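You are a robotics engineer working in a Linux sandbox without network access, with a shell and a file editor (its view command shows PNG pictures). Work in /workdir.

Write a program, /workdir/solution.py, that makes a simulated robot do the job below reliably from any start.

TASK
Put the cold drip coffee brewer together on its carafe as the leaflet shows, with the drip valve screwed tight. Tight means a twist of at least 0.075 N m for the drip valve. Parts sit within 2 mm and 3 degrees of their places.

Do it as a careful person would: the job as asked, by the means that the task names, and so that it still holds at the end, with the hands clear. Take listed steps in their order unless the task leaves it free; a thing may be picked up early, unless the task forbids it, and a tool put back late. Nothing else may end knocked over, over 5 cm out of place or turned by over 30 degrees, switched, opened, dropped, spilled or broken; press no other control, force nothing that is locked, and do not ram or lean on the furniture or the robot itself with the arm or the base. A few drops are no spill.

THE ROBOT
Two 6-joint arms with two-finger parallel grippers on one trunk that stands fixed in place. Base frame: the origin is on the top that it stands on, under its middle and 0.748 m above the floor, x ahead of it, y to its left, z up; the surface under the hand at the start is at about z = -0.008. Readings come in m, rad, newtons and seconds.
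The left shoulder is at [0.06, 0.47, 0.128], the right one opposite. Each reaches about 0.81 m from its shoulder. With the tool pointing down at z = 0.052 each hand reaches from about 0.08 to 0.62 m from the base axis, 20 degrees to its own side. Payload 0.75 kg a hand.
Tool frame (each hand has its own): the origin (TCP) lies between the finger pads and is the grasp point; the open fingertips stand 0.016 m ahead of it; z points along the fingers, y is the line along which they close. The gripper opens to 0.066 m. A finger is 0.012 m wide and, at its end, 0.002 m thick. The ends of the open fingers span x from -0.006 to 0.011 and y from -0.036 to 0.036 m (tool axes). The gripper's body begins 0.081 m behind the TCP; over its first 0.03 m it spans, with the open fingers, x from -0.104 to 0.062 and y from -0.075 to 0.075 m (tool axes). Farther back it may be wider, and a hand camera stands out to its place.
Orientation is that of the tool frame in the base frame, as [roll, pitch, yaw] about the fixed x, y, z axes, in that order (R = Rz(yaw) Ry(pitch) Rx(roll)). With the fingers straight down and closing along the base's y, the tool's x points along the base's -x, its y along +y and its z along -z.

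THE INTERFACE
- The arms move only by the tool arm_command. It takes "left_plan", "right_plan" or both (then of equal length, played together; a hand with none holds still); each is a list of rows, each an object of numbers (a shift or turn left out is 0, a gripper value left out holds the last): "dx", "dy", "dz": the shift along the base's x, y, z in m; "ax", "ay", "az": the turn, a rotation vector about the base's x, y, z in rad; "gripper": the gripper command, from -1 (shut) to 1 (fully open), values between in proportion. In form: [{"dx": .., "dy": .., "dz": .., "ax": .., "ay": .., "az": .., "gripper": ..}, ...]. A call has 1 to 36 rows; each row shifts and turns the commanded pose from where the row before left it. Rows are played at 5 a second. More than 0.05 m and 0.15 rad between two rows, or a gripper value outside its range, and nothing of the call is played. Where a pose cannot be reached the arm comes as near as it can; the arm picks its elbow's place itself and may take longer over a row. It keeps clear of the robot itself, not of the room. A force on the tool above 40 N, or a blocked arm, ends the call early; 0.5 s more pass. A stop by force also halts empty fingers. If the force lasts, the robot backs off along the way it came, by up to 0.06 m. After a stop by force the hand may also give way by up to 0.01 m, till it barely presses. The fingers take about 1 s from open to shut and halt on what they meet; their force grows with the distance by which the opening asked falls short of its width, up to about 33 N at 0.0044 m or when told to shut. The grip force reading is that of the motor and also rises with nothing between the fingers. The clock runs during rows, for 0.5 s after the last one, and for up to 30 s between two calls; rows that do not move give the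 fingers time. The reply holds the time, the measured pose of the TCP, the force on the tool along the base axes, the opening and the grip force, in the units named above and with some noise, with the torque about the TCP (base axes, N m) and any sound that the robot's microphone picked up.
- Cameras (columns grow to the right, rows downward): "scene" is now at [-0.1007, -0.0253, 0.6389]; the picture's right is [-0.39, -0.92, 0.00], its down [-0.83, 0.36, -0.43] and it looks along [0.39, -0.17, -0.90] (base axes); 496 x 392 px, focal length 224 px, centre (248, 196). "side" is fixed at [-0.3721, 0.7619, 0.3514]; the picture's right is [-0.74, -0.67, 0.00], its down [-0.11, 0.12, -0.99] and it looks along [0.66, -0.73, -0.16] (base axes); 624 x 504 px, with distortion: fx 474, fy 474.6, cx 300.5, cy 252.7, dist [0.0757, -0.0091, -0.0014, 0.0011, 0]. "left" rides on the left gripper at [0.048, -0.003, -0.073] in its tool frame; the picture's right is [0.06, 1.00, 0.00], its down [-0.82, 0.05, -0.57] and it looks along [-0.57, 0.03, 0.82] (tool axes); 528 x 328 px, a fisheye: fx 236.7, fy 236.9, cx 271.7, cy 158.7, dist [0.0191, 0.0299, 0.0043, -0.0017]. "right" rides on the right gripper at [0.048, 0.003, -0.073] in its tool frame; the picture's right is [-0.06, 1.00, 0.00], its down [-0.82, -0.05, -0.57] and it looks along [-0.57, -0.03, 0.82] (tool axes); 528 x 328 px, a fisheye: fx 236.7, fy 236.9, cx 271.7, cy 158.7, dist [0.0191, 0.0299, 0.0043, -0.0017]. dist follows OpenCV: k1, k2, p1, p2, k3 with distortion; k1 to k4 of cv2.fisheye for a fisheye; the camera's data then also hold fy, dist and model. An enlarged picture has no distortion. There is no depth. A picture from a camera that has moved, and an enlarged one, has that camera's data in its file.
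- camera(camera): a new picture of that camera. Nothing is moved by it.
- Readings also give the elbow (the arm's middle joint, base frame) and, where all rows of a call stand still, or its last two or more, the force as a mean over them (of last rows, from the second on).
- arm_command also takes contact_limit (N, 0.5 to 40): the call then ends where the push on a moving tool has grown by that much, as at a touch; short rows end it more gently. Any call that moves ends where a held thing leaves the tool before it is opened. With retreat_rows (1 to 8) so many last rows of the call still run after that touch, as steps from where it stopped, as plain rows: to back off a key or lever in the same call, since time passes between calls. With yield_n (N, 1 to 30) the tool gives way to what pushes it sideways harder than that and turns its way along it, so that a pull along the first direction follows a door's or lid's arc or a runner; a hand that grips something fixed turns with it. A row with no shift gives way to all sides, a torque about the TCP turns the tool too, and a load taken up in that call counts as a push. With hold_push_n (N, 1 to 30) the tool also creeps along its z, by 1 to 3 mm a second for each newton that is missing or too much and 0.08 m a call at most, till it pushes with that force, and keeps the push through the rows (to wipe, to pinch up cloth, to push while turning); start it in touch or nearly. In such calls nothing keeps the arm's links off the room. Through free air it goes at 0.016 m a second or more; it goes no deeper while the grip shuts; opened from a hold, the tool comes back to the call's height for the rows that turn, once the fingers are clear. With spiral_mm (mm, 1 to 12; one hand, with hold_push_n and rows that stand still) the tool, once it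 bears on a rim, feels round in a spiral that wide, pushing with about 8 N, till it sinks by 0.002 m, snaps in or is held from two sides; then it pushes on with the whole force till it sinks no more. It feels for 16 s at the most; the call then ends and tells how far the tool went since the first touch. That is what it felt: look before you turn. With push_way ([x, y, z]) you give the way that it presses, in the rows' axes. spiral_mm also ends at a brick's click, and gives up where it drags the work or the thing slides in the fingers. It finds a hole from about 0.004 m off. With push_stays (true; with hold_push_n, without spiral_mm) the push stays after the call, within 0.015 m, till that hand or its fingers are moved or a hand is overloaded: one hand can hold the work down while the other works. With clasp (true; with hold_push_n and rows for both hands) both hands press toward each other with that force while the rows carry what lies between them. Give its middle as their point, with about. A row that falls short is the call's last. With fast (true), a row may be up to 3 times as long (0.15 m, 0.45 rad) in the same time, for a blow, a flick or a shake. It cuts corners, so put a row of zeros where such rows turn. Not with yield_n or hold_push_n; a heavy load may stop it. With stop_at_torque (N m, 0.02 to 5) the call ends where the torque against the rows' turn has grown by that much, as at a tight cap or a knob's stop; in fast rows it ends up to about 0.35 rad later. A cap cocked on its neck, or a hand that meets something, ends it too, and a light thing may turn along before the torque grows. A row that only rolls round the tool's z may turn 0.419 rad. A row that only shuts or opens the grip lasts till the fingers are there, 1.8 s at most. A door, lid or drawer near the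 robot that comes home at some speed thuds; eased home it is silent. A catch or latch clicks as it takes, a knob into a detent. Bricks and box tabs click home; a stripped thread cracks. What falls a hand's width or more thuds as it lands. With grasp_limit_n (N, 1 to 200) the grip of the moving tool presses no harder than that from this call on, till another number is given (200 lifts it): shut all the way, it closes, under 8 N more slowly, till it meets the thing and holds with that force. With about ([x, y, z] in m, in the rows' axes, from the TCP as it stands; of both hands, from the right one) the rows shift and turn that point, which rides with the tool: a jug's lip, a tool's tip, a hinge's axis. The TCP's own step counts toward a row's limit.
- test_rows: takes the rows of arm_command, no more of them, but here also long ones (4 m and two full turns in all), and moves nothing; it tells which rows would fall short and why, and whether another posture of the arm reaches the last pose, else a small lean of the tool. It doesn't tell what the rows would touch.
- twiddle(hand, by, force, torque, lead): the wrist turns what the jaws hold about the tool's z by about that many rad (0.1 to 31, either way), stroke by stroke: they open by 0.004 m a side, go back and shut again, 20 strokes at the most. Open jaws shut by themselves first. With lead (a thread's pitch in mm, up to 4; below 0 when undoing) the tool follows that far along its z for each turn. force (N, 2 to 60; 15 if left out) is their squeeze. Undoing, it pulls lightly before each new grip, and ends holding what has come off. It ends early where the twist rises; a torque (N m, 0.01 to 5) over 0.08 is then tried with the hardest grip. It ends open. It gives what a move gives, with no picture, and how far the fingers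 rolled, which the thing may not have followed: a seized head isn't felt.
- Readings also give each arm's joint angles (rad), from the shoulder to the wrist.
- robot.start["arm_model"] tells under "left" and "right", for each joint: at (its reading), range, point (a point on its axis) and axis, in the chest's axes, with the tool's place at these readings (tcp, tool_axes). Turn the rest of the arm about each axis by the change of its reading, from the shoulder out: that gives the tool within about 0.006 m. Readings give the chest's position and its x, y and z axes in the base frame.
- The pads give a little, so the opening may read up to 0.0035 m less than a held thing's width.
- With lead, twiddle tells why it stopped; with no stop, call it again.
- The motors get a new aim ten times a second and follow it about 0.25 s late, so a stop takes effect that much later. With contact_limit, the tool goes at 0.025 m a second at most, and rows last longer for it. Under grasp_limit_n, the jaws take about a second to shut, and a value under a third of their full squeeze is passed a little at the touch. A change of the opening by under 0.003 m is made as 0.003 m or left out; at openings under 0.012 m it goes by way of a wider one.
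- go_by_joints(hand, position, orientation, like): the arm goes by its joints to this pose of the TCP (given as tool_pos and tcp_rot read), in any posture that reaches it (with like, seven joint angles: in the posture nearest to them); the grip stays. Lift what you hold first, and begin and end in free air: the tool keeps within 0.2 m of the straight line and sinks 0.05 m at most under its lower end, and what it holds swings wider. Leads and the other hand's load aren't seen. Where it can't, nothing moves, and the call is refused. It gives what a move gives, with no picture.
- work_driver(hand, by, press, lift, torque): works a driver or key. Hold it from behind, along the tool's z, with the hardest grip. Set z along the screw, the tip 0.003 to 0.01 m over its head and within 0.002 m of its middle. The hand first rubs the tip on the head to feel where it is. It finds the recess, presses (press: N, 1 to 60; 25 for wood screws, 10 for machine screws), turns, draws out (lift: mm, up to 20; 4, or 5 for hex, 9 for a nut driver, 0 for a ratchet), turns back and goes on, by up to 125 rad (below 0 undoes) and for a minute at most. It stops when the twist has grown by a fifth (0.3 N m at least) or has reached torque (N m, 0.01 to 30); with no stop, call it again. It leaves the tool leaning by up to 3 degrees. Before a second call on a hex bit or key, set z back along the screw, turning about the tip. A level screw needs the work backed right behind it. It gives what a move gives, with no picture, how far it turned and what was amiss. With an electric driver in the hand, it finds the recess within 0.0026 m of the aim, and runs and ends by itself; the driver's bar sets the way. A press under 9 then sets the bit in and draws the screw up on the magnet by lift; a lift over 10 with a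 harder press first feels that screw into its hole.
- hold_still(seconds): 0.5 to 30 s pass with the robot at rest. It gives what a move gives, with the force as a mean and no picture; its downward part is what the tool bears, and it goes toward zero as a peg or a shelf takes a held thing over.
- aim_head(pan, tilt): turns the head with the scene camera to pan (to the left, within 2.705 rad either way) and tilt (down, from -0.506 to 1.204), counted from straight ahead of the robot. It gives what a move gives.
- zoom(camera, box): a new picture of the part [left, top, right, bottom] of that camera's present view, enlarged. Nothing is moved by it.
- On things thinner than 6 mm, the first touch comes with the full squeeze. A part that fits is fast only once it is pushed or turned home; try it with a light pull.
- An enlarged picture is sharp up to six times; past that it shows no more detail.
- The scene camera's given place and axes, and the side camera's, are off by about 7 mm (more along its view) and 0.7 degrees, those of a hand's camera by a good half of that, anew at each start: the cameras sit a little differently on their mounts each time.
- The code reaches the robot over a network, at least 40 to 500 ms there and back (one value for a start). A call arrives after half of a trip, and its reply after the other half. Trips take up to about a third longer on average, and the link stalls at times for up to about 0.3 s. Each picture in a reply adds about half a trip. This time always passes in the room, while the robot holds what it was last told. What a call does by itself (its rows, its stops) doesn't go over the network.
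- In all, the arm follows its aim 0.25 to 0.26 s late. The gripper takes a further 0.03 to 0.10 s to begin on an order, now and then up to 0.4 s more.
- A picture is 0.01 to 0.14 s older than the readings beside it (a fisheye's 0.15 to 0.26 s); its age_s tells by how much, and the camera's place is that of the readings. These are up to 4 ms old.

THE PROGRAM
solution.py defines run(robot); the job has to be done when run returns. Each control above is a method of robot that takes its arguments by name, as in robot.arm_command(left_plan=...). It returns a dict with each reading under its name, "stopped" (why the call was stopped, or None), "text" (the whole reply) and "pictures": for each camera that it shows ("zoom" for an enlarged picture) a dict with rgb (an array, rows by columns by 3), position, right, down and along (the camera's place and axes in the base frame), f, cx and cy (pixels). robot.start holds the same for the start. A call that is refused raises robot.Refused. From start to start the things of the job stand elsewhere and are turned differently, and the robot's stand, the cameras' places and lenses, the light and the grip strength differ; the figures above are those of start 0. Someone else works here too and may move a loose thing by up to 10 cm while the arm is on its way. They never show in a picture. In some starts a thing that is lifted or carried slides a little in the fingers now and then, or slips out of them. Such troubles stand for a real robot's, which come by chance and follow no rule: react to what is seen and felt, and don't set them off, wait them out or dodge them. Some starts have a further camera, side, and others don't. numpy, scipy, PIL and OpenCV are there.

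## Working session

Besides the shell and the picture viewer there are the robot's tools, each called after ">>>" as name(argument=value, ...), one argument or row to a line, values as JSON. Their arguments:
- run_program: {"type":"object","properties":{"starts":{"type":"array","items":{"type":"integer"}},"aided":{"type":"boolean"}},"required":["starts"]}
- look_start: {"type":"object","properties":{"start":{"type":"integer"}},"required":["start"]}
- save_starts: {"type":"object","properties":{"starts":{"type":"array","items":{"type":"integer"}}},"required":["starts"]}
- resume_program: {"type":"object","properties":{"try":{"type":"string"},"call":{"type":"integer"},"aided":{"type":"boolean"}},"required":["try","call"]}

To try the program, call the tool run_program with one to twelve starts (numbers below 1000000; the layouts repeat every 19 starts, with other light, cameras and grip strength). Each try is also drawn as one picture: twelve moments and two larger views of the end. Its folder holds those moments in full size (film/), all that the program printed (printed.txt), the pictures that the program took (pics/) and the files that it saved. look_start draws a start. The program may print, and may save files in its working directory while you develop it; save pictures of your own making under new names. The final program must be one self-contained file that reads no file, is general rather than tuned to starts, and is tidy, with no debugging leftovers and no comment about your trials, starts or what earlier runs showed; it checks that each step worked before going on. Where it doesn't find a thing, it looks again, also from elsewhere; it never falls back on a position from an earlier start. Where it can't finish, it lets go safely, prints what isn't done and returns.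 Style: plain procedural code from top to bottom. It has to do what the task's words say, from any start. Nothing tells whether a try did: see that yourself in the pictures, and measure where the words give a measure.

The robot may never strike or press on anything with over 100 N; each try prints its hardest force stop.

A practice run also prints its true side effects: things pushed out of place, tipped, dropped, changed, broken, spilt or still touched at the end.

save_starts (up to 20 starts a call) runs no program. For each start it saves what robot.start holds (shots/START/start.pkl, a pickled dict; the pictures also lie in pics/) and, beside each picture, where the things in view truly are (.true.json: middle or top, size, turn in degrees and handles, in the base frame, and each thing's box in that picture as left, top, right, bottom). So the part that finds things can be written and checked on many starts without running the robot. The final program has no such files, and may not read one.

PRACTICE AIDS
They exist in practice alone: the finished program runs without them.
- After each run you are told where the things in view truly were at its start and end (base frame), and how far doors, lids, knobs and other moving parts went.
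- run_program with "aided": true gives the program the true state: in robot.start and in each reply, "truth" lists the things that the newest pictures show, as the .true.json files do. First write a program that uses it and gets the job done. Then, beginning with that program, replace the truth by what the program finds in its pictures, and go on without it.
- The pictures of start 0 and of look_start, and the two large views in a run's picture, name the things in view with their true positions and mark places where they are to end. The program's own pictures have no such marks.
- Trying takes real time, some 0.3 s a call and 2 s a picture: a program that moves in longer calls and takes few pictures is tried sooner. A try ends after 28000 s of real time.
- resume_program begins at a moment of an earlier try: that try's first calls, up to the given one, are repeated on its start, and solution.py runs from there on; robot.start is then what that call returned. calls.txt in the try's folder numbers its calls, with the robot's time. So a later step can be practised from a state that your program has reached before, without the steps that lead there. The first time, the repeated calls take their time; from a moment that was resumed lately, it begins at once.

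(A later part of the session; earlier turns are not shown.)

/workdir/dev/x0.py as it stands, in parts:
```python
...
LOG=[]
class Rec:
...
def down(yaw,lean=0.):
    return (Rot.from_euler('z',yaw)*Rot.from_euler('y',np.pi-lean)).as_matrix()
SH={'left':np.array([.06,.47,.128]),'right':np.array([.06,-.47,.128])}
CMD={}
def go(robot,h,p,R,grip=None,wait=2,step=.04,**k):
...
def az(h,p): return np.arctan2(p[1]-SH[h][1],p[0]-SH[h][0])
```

```bash
cd /workdir && head -60 runs/003_start0/printed.txt | cut -c1-330; python3 -c "
import pickle,cv2,numpy as np
L=pickle.load(open('runs/003_start0/log.pkl','rb'))
a=[o['pictures']['right']['rgb'] for n,k,o,t in L if n=='camera' and k['camera']=='right']
b=[o['pictures']['zoom']['rgb'] for n,k,o,t in L if n=='zoom']
print([{k:v for k,v in o['pictures']['zoom'].items() if k!='rgb'} for n,k,o,t in L if n=='zoom'][0])
print([{k:v for k,v in o['pictures']['right'].items() if k!='rgb'} for n,k,o,t in L if n=='camera' and k['camera']=='right'][0])
print(b[0].shape)
b=[cv2.resize(x,(528,328)) for x in b]
cv2.imwrite('m0.png',np.vstack([np.hstack(a[:3]),np.hstack(b[:3]),np.hstack(a[3:]),np.hstack(b[3:])])[:,:,::-1])
"
```

```text
right cmd [ 0.25 -0.2   0.25] err [-1.  -2.  -0.1] [-0.1  0.  -0.5] F [-6.2, -8.6, -4.9] [-0.12, 0.21, -0.04] gap 0.0659 None 2.6
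time_s: 2.6
left_tool_pos: [0.3966, 0.4694, 0.292]
left_tcp_rot: [3.14, -0.012, -3.141]
left_wrist_force: [3.5, 0.0, 4.8]
left_mean force: [3.53, 0.12, 4.0]
left_wrist_torque: [-0.06, 0.32, -0.03]
left_finger_gap: 0.0659
left_gripper_force: 0.1
left_joint angles: [0.003, -0.047, 0.0, 1.412, -0.002, 1.789, 0.002]
left_elbow: [0.105, 0.4701, 0.4297]
right_tool_pos: [0.249, -0.202, 0.2499]
right_tcp_rot: [3.142, -0.002, -2.192]
right_wrist_force: [-6.2, -8.6, -4.9]
right_mean force: [-6.15, -7.82, -5.28]
right_wrist_torque: [-0.12, 0.21, -0.04]
right_finger_gap: 0.0659
right_gripper_force: 0.1
right_joint angles: [0.956, -0.101, 0.0, 1.614, 0.0, 1.63, 0.007]
right_elbow: [0.0772, -0.446, 0.4329]
right joints allow a turn about the tool's z of: [2.967, -2.967]
chest position: [0.0001, -0.0, 0.1278]
chest axes: [[1.0, 0.0, 0.0], [0.0, 1.0, 0.0], [0.0, 0.0, 1.0]]
head pan, tilt: [-0.403, 1.129] [] 1.6776759624481201 ['stopped', 'text', 'time_s', 'left_tool_pos', 'left_tcp_rot', 'left_wrist_force', 'left_mean force', 'left_wrist_torque', 'left_finger_gap', 'left_gripper_force', 'left_joint angles', 'left_elbow', 'right_tool_pos', 'right_tcp_rot', 'right_wrist_force', 'right_mean force', '
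taken 1.1397058963775635 ['stopped', 'text', 'taken', 'truth', 'pictures', 'real']
right cmd [ 0.25 -0.2   0.25] err [-1.  -1.9  0. ] [-0.1  0.  -0.5] F [-5.5, -8.5, -6.1] [-0.11, 0.18, -0.03] gap 0.0659 None 4.7
right cmd [ 0.25 -0.2   0.25] err [-1.  -1.9  0. ] [-0.1  0.  -0.5] F [-5.4, -8.9, -6.5] [-0.16, 0.2, -0.03] gap 0.0659 None 6.2
right cmd [ 0.252 -0.2    0.25 ] err [-2.7 -1.7 -0.2] [-0.1  0.  -0.2] F [-7.6, -8.5, -5.0] [-0.13, 0.22, -0.04] gap 0.0659 None 7.4
right cmd [ 0.254 -0.2    0.25 ] err [-3.1 -0.9 -0.1] [-0.1  0.  -0.2] F [-6.7, -7.4, -4.1] [-0.23, 0.23, -0.01] gap 0.0659 None 8.5
right cmd [ 0.256 -0.2    0.25 ] err [-2.7 -1.   0. ] [ 0.   0.  -0.3] F [-7.5, -8.4, -6.5] [-0.09, 0.18, -0.05] gap 0.0659 None 9.6
right cmd [ 0.258 -0.2    0.25 ] err [-3.3 -1.2 -0.3] [ 0.   0.  -0.3] F [-7.8, -8.0, -5.9] [-0.1, 0.14, -0.05] gap 0.0659 None 10.8
right cmd [ 0.26 -0.2   0.25] err [-3.1 -1.2 -0.2] [ 0.   0.  -0.3] F [-6.4, -9.0, -7.0] [-0.01, 0.07, -0.03] gap 0.0659 None 11.9
right cmd [ 0.258 -0.2    0.25 ] err [-0.4 -1.1  0.4] [ 0.1 -0.  -0.3] F [-4.1, -6.5, -4.4] [0.01, 0.07, 0.02] gap 0.0659 None 13.0
right cmd [ 0.256 -0.2    0.25 ] err [0.2 0.1 0.5] [ 0.1 -0.1 -0.2] F [-0.1, -0.6, 1.2] [-0.01, 0.11, 0.06] gap 0.0659 None 14.1
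right cmd [ 0.254 -0.2    0.25 ] err [0.8 0.7 0.4] [ 0.1 -0.1 -0.2] F [2.2, 2.9, 3.9] [-0.02, 0.12, 0.06] gap 0.0659 None 15.3
right cmd [ 0.252 -0.2    0.25 ] err [ 1.5  1.4 -0.6] [-0.1  0.1 -0.1] F [3.8, 5.0, 5.0] [-0.14, 0.16, 0.04] gap 0.0659 None 16.4
right cmd [ 0.25 -0.2   0.25] err [ 0.6  1.9 -2. ] [-0.3  0.3 -0.1] F [5.1, 6.9, 4.6] [-0.11, 0.2, 0.0] gap 0.0659 None 17.5
right cmd [ 0.25  -0.198  0.25 ] err [ 0.1  0.3 -2. ] [-0.3  0.3 -0.1] F [1.9, 2.8, 1.9] [-0.23, 0.28, 0.03] gap 0.0659 None 18.6
right cmd [ 0.25  -0.196  0.25 ] err [-0.6 -1.1 -2.2] [-0.3  0.3 -0.2] F [-2.3, -5.1, -3.3] [-0.17, 0.21, 0.05] gap 0.0659 None 19.8
right cmd [ 0.25  -0.194  0.25 ] err [-1.4 -1.8 -1. ] [-0.1  0.1 -0.2] F [-4.4, -8.3, -5.9] [-0.1, 0.17, 0.02] gap 0.0659 None 20.9
right cmd [ 0.25  -0.192  0.25 ] err [-1.5 -2.1  0.1] [ 0.   0.  -0.2] F [-5.3, -8.5, -5.7] [0.05, 0.09, 0.05] gap 0.0659 None 22.0
right cmd [ 0.25 -0.19  0.25] err [-0.8 -1.7 -0.2] [ 0.1 -0.1 -0.2] F [-5.4, -10.2, -6.4] [0.04, 0.05, 0.06] gap 0.0659 None 23.1
right cmd [ 0.25  -0.192  0.25 ] err [-0.7  0.4 -0.1] [ 0.1 -0.1 -0.2] F [-0.3, -2.5, -1.3] [0.17, 0.01, 0.02] gap 0.0659 None 24.4
right cmd [ 0.25  -0.194  0.25 ] err [-0.6  2.4 -0.1] [ 0.1 -0.1 -0.2] F [0.5, 2.5, 1.8] [0.16, 0.0, -0.04] gap 0.0659 None 25.6
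right cmd [ 0.25  -0.196  0.25 ] err [ 0.   3.  -1.5] [-0.1  0.1 -0.2] F [4.2, 5.9, 4.4] [0.07, 0.07, -0.03] gap 0.0659 None 26.7
right cmd [ 0.25  -0.198  0.25 ] err [-0.3  3.1 -3.9] [-0.6  0.4 -0.3] F [5.5, 10.8, 5.6] [-0.09, 0.19, -0.07] gap 0.0659 None 27.8
right cmd [ 0.25 -0.2   0.25] err [ 0.6  3.3 -5.6] [-0.8  0.5 -0.3] F [6.5, 11.7, 5.3] [-0.19, 0.23, -0.03] gap 0.0659 None 29.0
right cmd [ 0.25  -0.2    0.252] err [ 0.5  3.1 -7.7] [-0.9  0.6 -0.3] F [1.6, 2.7, -4.4] [0.31, -0.09, -0.02] gap 0.0659 None 30.1
right cmd [ 0.25  -0.2    0.254] err [ 0.   2.4 -9.2] [-1.1  0.7 -0.3] F [0.4, 0.2, -6.7] [0.28, -0.11, 0.0] gap 0.0659 None 31.3
right cmd [ 0.25  -0.2    0.256] err [ 0.4  2.4 -8.9] [-1.   0.7 -0.2] F [-1.3, 0.0, -6.8] [0.3, -0.1, -0.01] gap 0.0659 None 32.4
right cmd [ 0.25  -0.2    0.258] err [ 0.4  2.4 -8.5] [-1.   0.7 -0.2] F [-0.9, 1.0, -6.3] [0.26, -0.13, 0.0] gap 0.0659 None 33.5
right cmd [ 0.25 -0.2   0.26] err [ 0.   2.1 -8.5] [-1.   0.8 -0.3] F [0.8, 1.1, -6.4] [0.29, -0.11, -0.01] gap 0.0659 None 34.6
right cmd [ 0.25  -0.2    0.258] err [ 0.1  2.1 -6.3] [-1.   0.8 -0.3] F [2.2, 4.2, -0.4] [-0.2, 0.24, 0.01] gap 0.0659 None 35.8
right cmd [ 0.25  -0.2    0.256] err [ 0.7  3.3 -4.4] [-0.8  0.5 -0.3] F [7.7, 9.9, 5.3] [-0.22, 0.21, 0.01] gap 0.0659 None 36.9
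right cmd [ 0.25  -0.2    0.254] err [ 0.6  3.  -5.5] [-0.8  0.5 -0.3] F [8.4, 10.5, 6.3] [-0.21, 0.22, -0.03] gap 0.0659 None 38.0
right cmd [ 0.25  -0.2    0.252] err [ 1.   3.3 -4.9] [-0.8  0.5 -0.3] F [7.4, 9.6, 5.5] [-0.18, 0.22, -0.03] gap 0.0659 None 39.1
right cmd [ 0.25 -0.2   0.25] err [ 0.7  3.2 -4.9] [-0.8  0.5 -0.3] F [6.3, 11.1, 5.6] [-0.19, 0.23, 0.0] gap 0.0659 None 40.2
right cmd [ 0.133 -0.227  0.2  ] err [ 0.9  0.9 -1.8] [-0.7  0.3 -0.3] F [2.9, 9.0, 4.5] [-0.22, 0.12, 0.02] gap 0.0659 None 42.0
right cmd [ 0.133 -0.227  0.117] err [-1.1 -0.1  4.8] [ 0.6 -0.1 -0.2] F [0.4, -1.0, 6.1] [-0.29, 0.18, 0.03] gap 0.0659 None 43.9
1.0316801071166992 1.73 times; it has an f, cx and cy of its own
{'position': array([ 0.1153, -0.2735,  0.1942]), 'right': array([-0.9377,  0.3475,  0.0045]), 'down': array([0.2847, 0.7606, 0.5835]), 'along': array([ 0.1993,  0.5484, -0.8121]), 'f': 409.7, 'cx': 268.3, 'cy': 446.1, 'age_s': 0.185}
{'position': array([ 0.1153, -0.2735,  0.1942]), 'right': array([-0.9377,  0.3475,  0.0045]), 'down': array([0.2847, 0.7606, 0.5835]), 'along': array([ 0.1993,  0.5484, -0.8121]), 'f': 236.7, 'cx': 271.7, 'cy': 158.7, 'fy': 236.9, 'dist': array([ 0.0191,  0.0299,  0.0043, -0.0017]), 'model': 'fisheye', 'age_s': 0.177}
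(528, 528, 3)
```

View /workdir/m0.png

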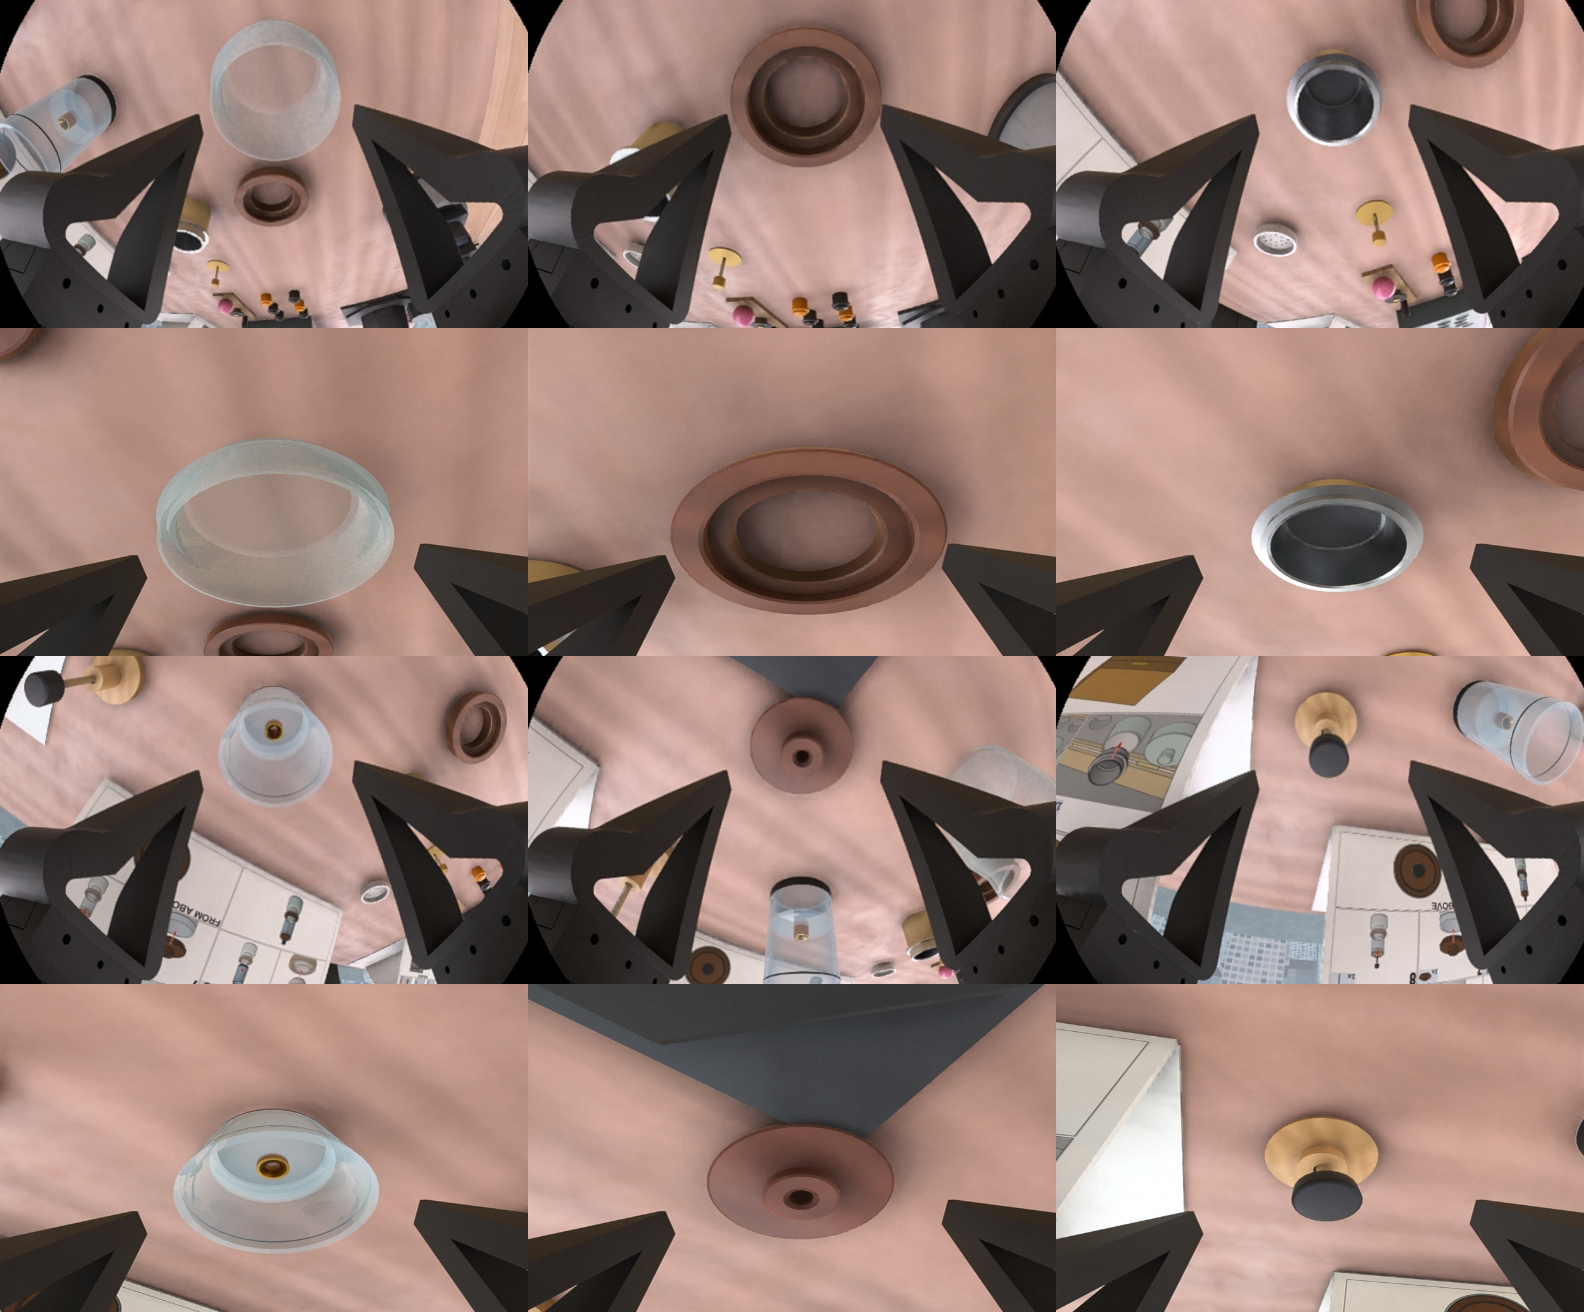

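```bash
cd /workdir && cat > dev/kin.py <<'E'
import numpy as np
from scipy.spatial.transform import Rotation as Rot
SHOULDER={'left':np.array([.06,.47,.1278]),'right':np.array([.06,-.47,.1278])}
UPPER,UPPER_LEAN,FORE,HAND=0.3059,0.1962,0.3,0.1998
def rot(v): return Rot.from_rotvec(v).as_matrix()
def rot_y(a): return rot([0,a,0])
def rot_z(a): return rot([0,0,a])
def fk(h,q):
    R=rot_z(q[0]); p=SHOULDER[h]+R@rot_y(q[1]+UPPER_LEAN)[:,2]*UPPER
    R=R@rot_y(q[1]+q[2]); p=p+R[:,2]*FORE
    R=R@rot_z(q[3])@rot_y(q[4])@rot_z(q[5])
    return p+R[:,2]*HAND,R
def ik(h,p,R):
    w=np.asarray(p)-R[:,2]*HAND-SHOULDER[h]
    d=min(np.linalg.norm(w),UPPER+FORE-1e-6)
    q0=np.arctan2(w[1],w[0])
    bend=np.arccos((d*d-UPPER**2-FORE**2)/(2*UPPER*FORE))
    up=np.arctan2(np.hypot(w[0],w[1]),w[2])-np.arctan2(FORE*np.sin(bend),UPPER+FORE*np.cos(bend))
    W=(rot_z(q0)@rot_y(up+bend)).T@R
    return np.array([q0,up-UPPER_LEAN,bend+UPPER_LEAN,np.arctan2(W[1,2],W[0,2]),np.arccos(np.clip(W[2,2],-1,1)),np.arctan2(W[2,1],-W[2,0])])
def jac(h,q):
    p,R=fk(h,q);J=np.zeros((6,6))
    for i in range(6):
        e=q.copy();e[i]+=1e-6;p2,R2=fk(h,e);J[:3,i]=(p2-p)/1e-6;J[3:,i]=Rot.from_matrix(R2@R.T).as_rotvec()/1e-6
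    return J
E
cat > dev/lag.py <<'E'
import pickle,sys
from kin import *
np.set_printoptions(suppress=True,linewidth=200,precision=1)
def Rof(r,h): return Rot.from_euler('xyz',r[h+'_tcp_rot']).as_matrix()
def series(f,h):
    L=pickle.load(open(f,'rb'))
    s=L[0][2];p=np.array(s[h+'_tool_pos']);R=Rof(s,h);out=[]
    qp=ik(h,p,R)
    for n,k,o,t in L:
        if n!='arm_command' or h+'_plan' not in k: continue
        for r in k[h+'_plan']:
            p=p+[r.get(a,0) for a in('dx','dy','dz')];R=rot([r.get(a,0) for a in('ax','ay','az')])@R
        qc=ik(h,p,R);qm=ik(h,o[h+'_tool_pos'],Rof(o,h));qj=np.delete(o[h+'_joint angles'],2)
        if h=='left': qj=qj*[-1,1,1,-1,1,-1]
        tau=jac(h,qm).T@np.r_[o[h+'_wrist_force'],o[h+'_wrist_torque']]
        out.append((qc,qm,qj,qm-qp,tau));qp=qm
    return np.array(out)
if __name__=='__main__':
    for qc,qm,qj,dq,tau in series(sys.argv[1],sys.argv[2]):
        print('dq',' '.join('%6.1f'%x for x in dq*1000),'| lag',' '.join('%5.1f'%x for x in (qc-qm)*1000),'| tau',' '.join('%5.2f'%x for x in tau))
E
cd dev; python3 lag.py ../runs/003_start0/log.pkl right; python3 -c "
from lag import *
a=series('../runs/003_start0/log.pkl','right'); print((a[:,2]-a[:,1]).mean(0)*1000,(a[:,2]-a[:,1]).std(0)*1000)"
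```

```text
dq  755.5  127.4   27.8    0.4 -162.6 -193.4 | lag   0.8   6.0  -6.9   0.4  -1.1  -7.2 | tau -0.00  0.53  3.62  0.12  2.34  0.04
dq    0.2    0.3   -0.7    0.0    0.4    0.2 | lag   0.6   5.7  -6.3   0.4  -1.4  -7.4 | tau -0.16  0.96  3.86  0.00  2.21  0.03
dq    0.0    0.0    0.0    0.0    0.0    0.0 | lag   0.6   5.7  -6.3   0.4  -1.4  -7.4 | tau -0.26  1.11  4.08 -0.07  2.32  0.03
dq   -0.3    1.1   -0.5   -0.2   -0.6   -4.3 | lag  -4.1   8.5 -10.0   0.6  -0.5  -8.0 | tau  0.39  0.49  3.80  0.36  2.49  0.04
dq   -2.6    4.6   -5.4   -0.0   -0.2   -3.6 | lag  -6.4   7.7  -8.9   0.6   0.2  -9.4 | tau  0.38  0.46  3.35  0.29  2.30  0.01
dq   -6.7    3.7   -4.4    1.0   -0.3   -4.6 | lag  -4.6   7.9  -8.8  -0.4   0.9  -9.6 | tau  0.34  0.96  4.16  0.33  2.42  0.05
dq   -3.8    2.1   -1.3   -0.0   -0.8   -3.8 | lag  -5.6   9.7 -11.8  -0.4   2.1 -10.7 | tau  0.49  0.77  3.95  0.37  2.37  0.05
dq   -5.3    4.3   -5.1   -0.0    0.8   -5.3 | lag  -5.1   9.3 -11.1  -0.4   1.8 -10.1 | tau -0.08  1.03  4.16  0.02  2.26  0.03
dq   -1.5    0.4   -2.5    0.0    0.1   -1.5 | lag   1.2   5.0  -4.2  -0.4   1.2  -3.8 | tau -0.16  0.56  2.74 -0.05  1.57 -0.02
dq    6.0    0.5   -0.9   -0.8    0.4    4.0 | lag   0.1   0.6   1.0   0.4   0.4  -2.9 | tau -0.03 -0.39 -0.19  0.03  0.18 -0.06
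dq    4.5   -1.1    1.6   -0.0   -0.5    4.5 | lag   0.5  -2.2   3.8   0.4   0.4  -2.5 | tau  0.03 -0.77 -1.74  0.07 -0.64 -0.06
dq    3.8    1.8    1.3    1.0    0.9    1.9 | lag   1.6  -7.9   6.7  -0.6  -0.9   0.6 | tau -0.02 -0.70 -2.43  0.01 -1.05 -0.04
dq    8.1   -1.1    6.0   -0.2    0.2    8.1 | lag  -1.6 -10.5   5.0  -0.4  -1.4  -2.6 | tau -0.07 -0.29 -2.74  0.06 -1.50 -0.00
dq    1.9    0.1   -0.2    0.0    0.0    1.9 | lag  -0.0  -5.3  -0.9  -0.4  -0.9  -1.0 | tau  0.04  0.12 -0.84  0.11 -0.32 -0.03
dq    2.7    0.3    0.4    0.0   -0.6    4.7 | lag   0.7  -0.1  -7.3  -0.5   0.4  -2.3 | tau -0.29  0.70  2.26 -0.13  1.35 -0.05
dq    4.1   -1.1   -2.8    0.1   -1.1    4.1 | lag  -0.0   6.4 -10.5  -0.6   2.1  -3.1 | tau -0.34  1.01  3.65 -0.13  2.04 -0.02
dq    3.1    3.3   -7.4   -0.0    2.1    3.1 | lag   0.2   8.5  -9.2  -0.6   0.7  -2.8 | tau -0.09  0.69  3.53  0.02  2.01 -0.05
dq    2.9    6.5   -6.3   -1.0   -2.2    2.9 | lag   0.6   7.5  -9.1   0.4   3.6  -2.4 | tau -0.37  0.75  4.00 -0.18  2.29 -0.06
dq   -0.1    0.5   -0.9    0.0    0.4   -0.1 | lag  -2.7   1.6  -2.1   0.4   2.5  -5.6 | tau -0.37  0.03  0.66 -0.13  0.31 -0.02
dq   -0.2    0.2   -0.2    0.0    0.0   -0.2 | lag  -5.8  -4.1   4.3   0.4   1.8  -8.7 | tau  0.29 -0.45 -1.10  0.29 -0.60  0.04
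dq   -4.5   -0.3    5.1    1.1   -0.7   -3.4 | lag  -4.7  -9.2   5.3  -0.6   1.9  -8.8 | tau -0.07 -0.62 -2.66  0.07 -1.46  0.03
dq   -2.0    0.5    7.5   -0.9    2.0   -1.0 | lag  -6.2 -15.1   3.8   0.2  -0.7 -11.2 | tau  0.47 -0.27 -3.71  0.42 -2.20  0.07
dq   -5.3   -0.1    5.9   -0.0   -0.7   -5.3 | lag  -4.4 -20.4   3.9   0.2  -0.5  -9.4 | tau  0.42  0.07 -3.77  0.35 -2.35  0.03
dq   -0.6    0.6   -0.3    0.8    1.7   -0.5 | lag  -3.8 -20.5  -3.0  -0.6   4.5  -8.8 | tau  0.06  1.52  0.41  0.15 -0.95  0.02
dq    0.6   -0.1   -1.5   -1.0    5.6    0.5 | lag  -4.4 -19.9  -8.7   0.4   5.6  -9.4 | tau -0.07  1.98  1.61  0.03 -0.40 -0.00
dq   -1.7   -0.2   -7.5    1.1    5.7   -2.6 | lag  -2.7 -19.2  -8.5  -0.7   6.7  -6.8 | tau  0.34  1.87  1.84  0.30 -0.18  0.01
dq    0.0    0.4   -8.5    0.0    8.1    0.0 | lag  -2.7 -19.1  -7.2  -0.7   5.4  -6.8 | tau  0.44  1.84  1.52  0.30 -0.37 -0.00
dq    0.4   -0.5   -6.1    0.0    7.6    1.5 | lag  -3.2 -18.0  -8.5  -0.8   4.5  -8.2 | tau -0.02  1.99  1.34  0.07 -0.60  0.01
dq   -0.2    0.2   -0.9   -0.0    0.7   -0.2 | lag  -2.9 -18.9  -0.2  -0.8  -2.9  -8.0 | tau  0.21  1.02 -0.43  0.20 -0.64 -0.01
dq    1.2    0.4   -0.2   -1.0   -6.2    1.1 | lag  -4.1 -19.8   7.3   0.3  -3.5  -9.1 | tau -0.21  0.08 -3.52 -0.08 -2.18 -0.01
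dq   -0.3   -1.0   11.5    0.0   -9.5   -0.3 | lag  -3.9 -19.4   3.1   0.3  -0.7  -8.8 | tau -0.32 -0.18 -4.02 -0.12 -2.36  0.03
dq   -0.5    0.7    3.9   -0.0   -5.6   -0.5 | lag  -3.4 -20.5   6.3   0.3  -1.9  -8.4 | tau -0.22 -0.12 -3.59 -0.04 -2.13  0.03
dq    0.6   -1.2    8.0    0.0   -6.8    0.6 | lag  -4.0 -19.7   5.5   0.3  -1.8  -8.9 | tau  0.40 -0.09 -3.74  0.32 -2.23 -0.00
dq  313.8 -253.0  408.0    1.9 -156.9   -8.4 | lag   3.6 -13.8   5.7  -1.6  -5.9  -0.6 | tau -0.02 -0.24 -3.28  0.02 -1.63 -0.02
dq    6.5   43.1  225.2    0.0 -292.3    5.0 | lag  -2.8  14.8   3.8  -1.7  -8.6  -5.6 | tau -0.14 -1.21 -1.12 -0.05  0.49 -0.03
dq   -2.1  -43.5 -211.0    0.0  284.5   -1.6 | lag  -0.8 -13.4  -8.5  -1.7   1.9  -4.0 | tau  0.17  1.55  1.40  0.20 -0.52 -0.01
dq  -27.6  433.2 -487.7   -0.1   32.5   -5.5 | lag  -2.3  11.4 -16.9  -1.6   7.5   1.6 | tau  0.14  1.29  4.02  0.11  2.02 -0.01
dq   -1.0  141.8  303.7    0.2 -452.4    2.2 | lag  -1.3   6.4  -2.8  -1.8   5.4  -0.6 | tau  0.16 -2.01 -1.58  0.07  0.07 -0.01
dq   -0.4 -105.9 -302.5   -0.2  445.4    0.4 | lag  -0.9 -24.5 -18.0  -1.6  14.5  -1.0 | tau  0.35  2.15  1.11  0.19 -0.53 -0.02
dq -236.1  123.7 -215.9   -0.1   67.3   -6.0 | lag  -2.6   7.1 -17.3  -1.6   7.2   5.0 | tau -0.13  1.36  4.50 -0.06  2.64  0.02
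dq   -3.2   74.6  270.5    0.1 -350.1   -0.8 | lag   0.6   5.3  -1.9  -1.7  -1.5   5.8 | tau  0.05 -2.13 -1.76 -0.00 -0.06  0.02
dq    0.1  -35.7 -276.0   -0.2  349.6    3.7 | lag   0.4 -31.9 -11.8  -1.5   7.7   2.1 | tau -0.39  2.37  1.31 -0.24 -0.39 -0.05
dq -364.2 -394.6  469.1   -1.1  -94.5    0.8 | lag  -4.4 -20.6   8.1  -0.4  -3.5   1.3 | tau  0.20 -0.16 -3.92  0.28 -2.32  0.05
dq   -0.7   11.5  168.1   -2.1 -204.6    0.9 | lag  -3.8  11.1   3.9   1.7  -6.0   0.4 | tau -0.02 -1.50 -1.30  0.09  0.30  0.02
dq   -1.0  -13.4 -148.4    0.1  195.8    0.7 | lag  -2.8 -18.7 -11.7   1.6   5.4  -0.3 | tau  0.11  1.94  1.43  0.16 -0.46  0.01
dq   34.8 -534.7  404.6    1.2  103.1    4.6 | lag  -4.8 -13.6  16.7   0.4  -1.1  -4.9 | tau -0.29 -0.32 -3.09 -0.32 -1.86 -0.04
dq    5.2  133.0  407.3    0.9 -550.3    6.9 | lag -10.0  24.9   4.9  -0.5 -17.8 -11.8 | tau -0.08 -0.96 -1.77 -0.00  0.16  0.01
dq    0.2 -138.9 -384.2    0.0  547.1    0.4 | lag -10.2  -7.8  -6.3  -0.6   2.1 -12.2 | tau -0.02  0.86  0.76  0.03 -0.72 -0.01
dq -541.1  410.0 -322.0   -0.1 -100.0  -14.1 | lag  -8.6  17.7 -19.7  -0.4   2.0   1.9 | tau -0.01  0.75  3.47  0.08  2.07 -0.03
dq   -3.5   45.4  147.1    0.0 -201.6    1.4 | lag  -5.1  16.2  -2.6  -0.4  -4.6   0.5 | tau  0.14 -1.37 -1.39  0.03  0.29 -0.03
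dq   -1.1  -10.6 -153.8    0.2  196.4    0.9 | lag  -4.0 -17.1 -13.1  -0.6   7.1  -0.4 | tau  0.19  1.91  1.59  0.12 -0.41  0.01
[-0.   0.3  0.4  0.  -0.3 -1. ] [0.8 0.8 0.9 0.6 0.8 0.9]
```

```bash
cd /workdir && cat >> dev/x0.py <<'E'
def proj(pic,P):
    Q=(np.atleast_2d(P)-pic['position'])@np.array([pic['right'],pic['down'],pic['along']]).T
    if pic.get('model')=='fisheye':
        r=np.hypot(Q[:,0],Q[:,1])+1e-12;t=np.arctan2(r,Q[:,2]);k=pic['dist']
        s=t*(1+k[0]*t**2+k[1]*t**4+k[2]*t**6+k[3]*t**8)/r
    else: s=1/Q[:,2]
    return np.c_[pic['cx']+pic['f']*Q[:,0]*s,pic['cy']+pic.get('fy',pic['f'])*Q[:,1]*s]
def zoom_at(robot,cam,pic,c,rad):
    u,v=proj(pic,c)[0];w=pic['f']*rad/np.linalg.norm(np.array(c)-pic['position'])
    H,W=pic['rgb'].shape[:2]
    try: return robot.zoom(camera=cam,box=[int(max(0,u-w)),int(max(0,v-w)),int(min(W,u+w)),int(min(H,v+w))])
    except robot.Refused as e: print('refused',e)
E
cat dev/x0.py - > solution.py <<'E'
def run(robot):
    robot=Rec(robot)
    try: main(robot)
    finally: pickle.dump(LOG,open('log.pkl','wb'))
N=['glass carafe','wooden collar','grounds basket','mesh filter','drip spreader','drip tank','wooden tank lid','drip valve']
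def main(robot):
    s=robot.start
    for h in SH: CMD[h]=(np.array(s[h+'_tool_pos']),Rof(s,h))
    T={t['name']:t for t in (s['truth']['things'] if isinstance(s['truth'],dict) else s['truth'])}
    park={'left':[.25,.42,.25],'right':[.2,-.42,.25]}
    for h in SH: go(robot,h,park[h],down(az(h,park[h])))
    for n in N:
        t=T[n]; robot.tag=n
        zoom_at(robot,'scene',s['pictures']['scene'],t['centre'],.08)
        if 'side' in s['pictures']: zoom_at(robot,'side',s['pictures']['side'],t['centre'],max(t['size'])*.7)
    for h in ['right','left']:
      for n in N:
        t=T[n]; c=np.array(t['centre']); 
        if (np.linalg.norm((c-SH['right'])[:2])<.56)!=(h=='right'): continue
        robot.tag=n
        a=az(h,c); u=np.array([np.cos(a),np.sin(a),0])
        for back,z,lean,yaw in [(.1,.135,.25,0),(0,.15,0,.5),(0,t['foot_top_z'][1]+.04,0,0)]:
            p=c-u*back;p[2]=z
            if np.linalg.norm((p-SH[h])[:2])<.18: p=SH[h]+u*.18;p[2]=z+.03
            go(robot,h,p,down(a+yaw,lean))
            r=robot.camera(camera=h)
            if yaw==0: zoom_at(robot,h,r['pictures'][h],c,max(t['size'])*.72)
        go(robot,h,[c[0],c[1],.18],CMD[h][1],wait=0)
      go(robot,h,park[h],down(az(h,park[h])))
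E
```

```text
(no output)
```

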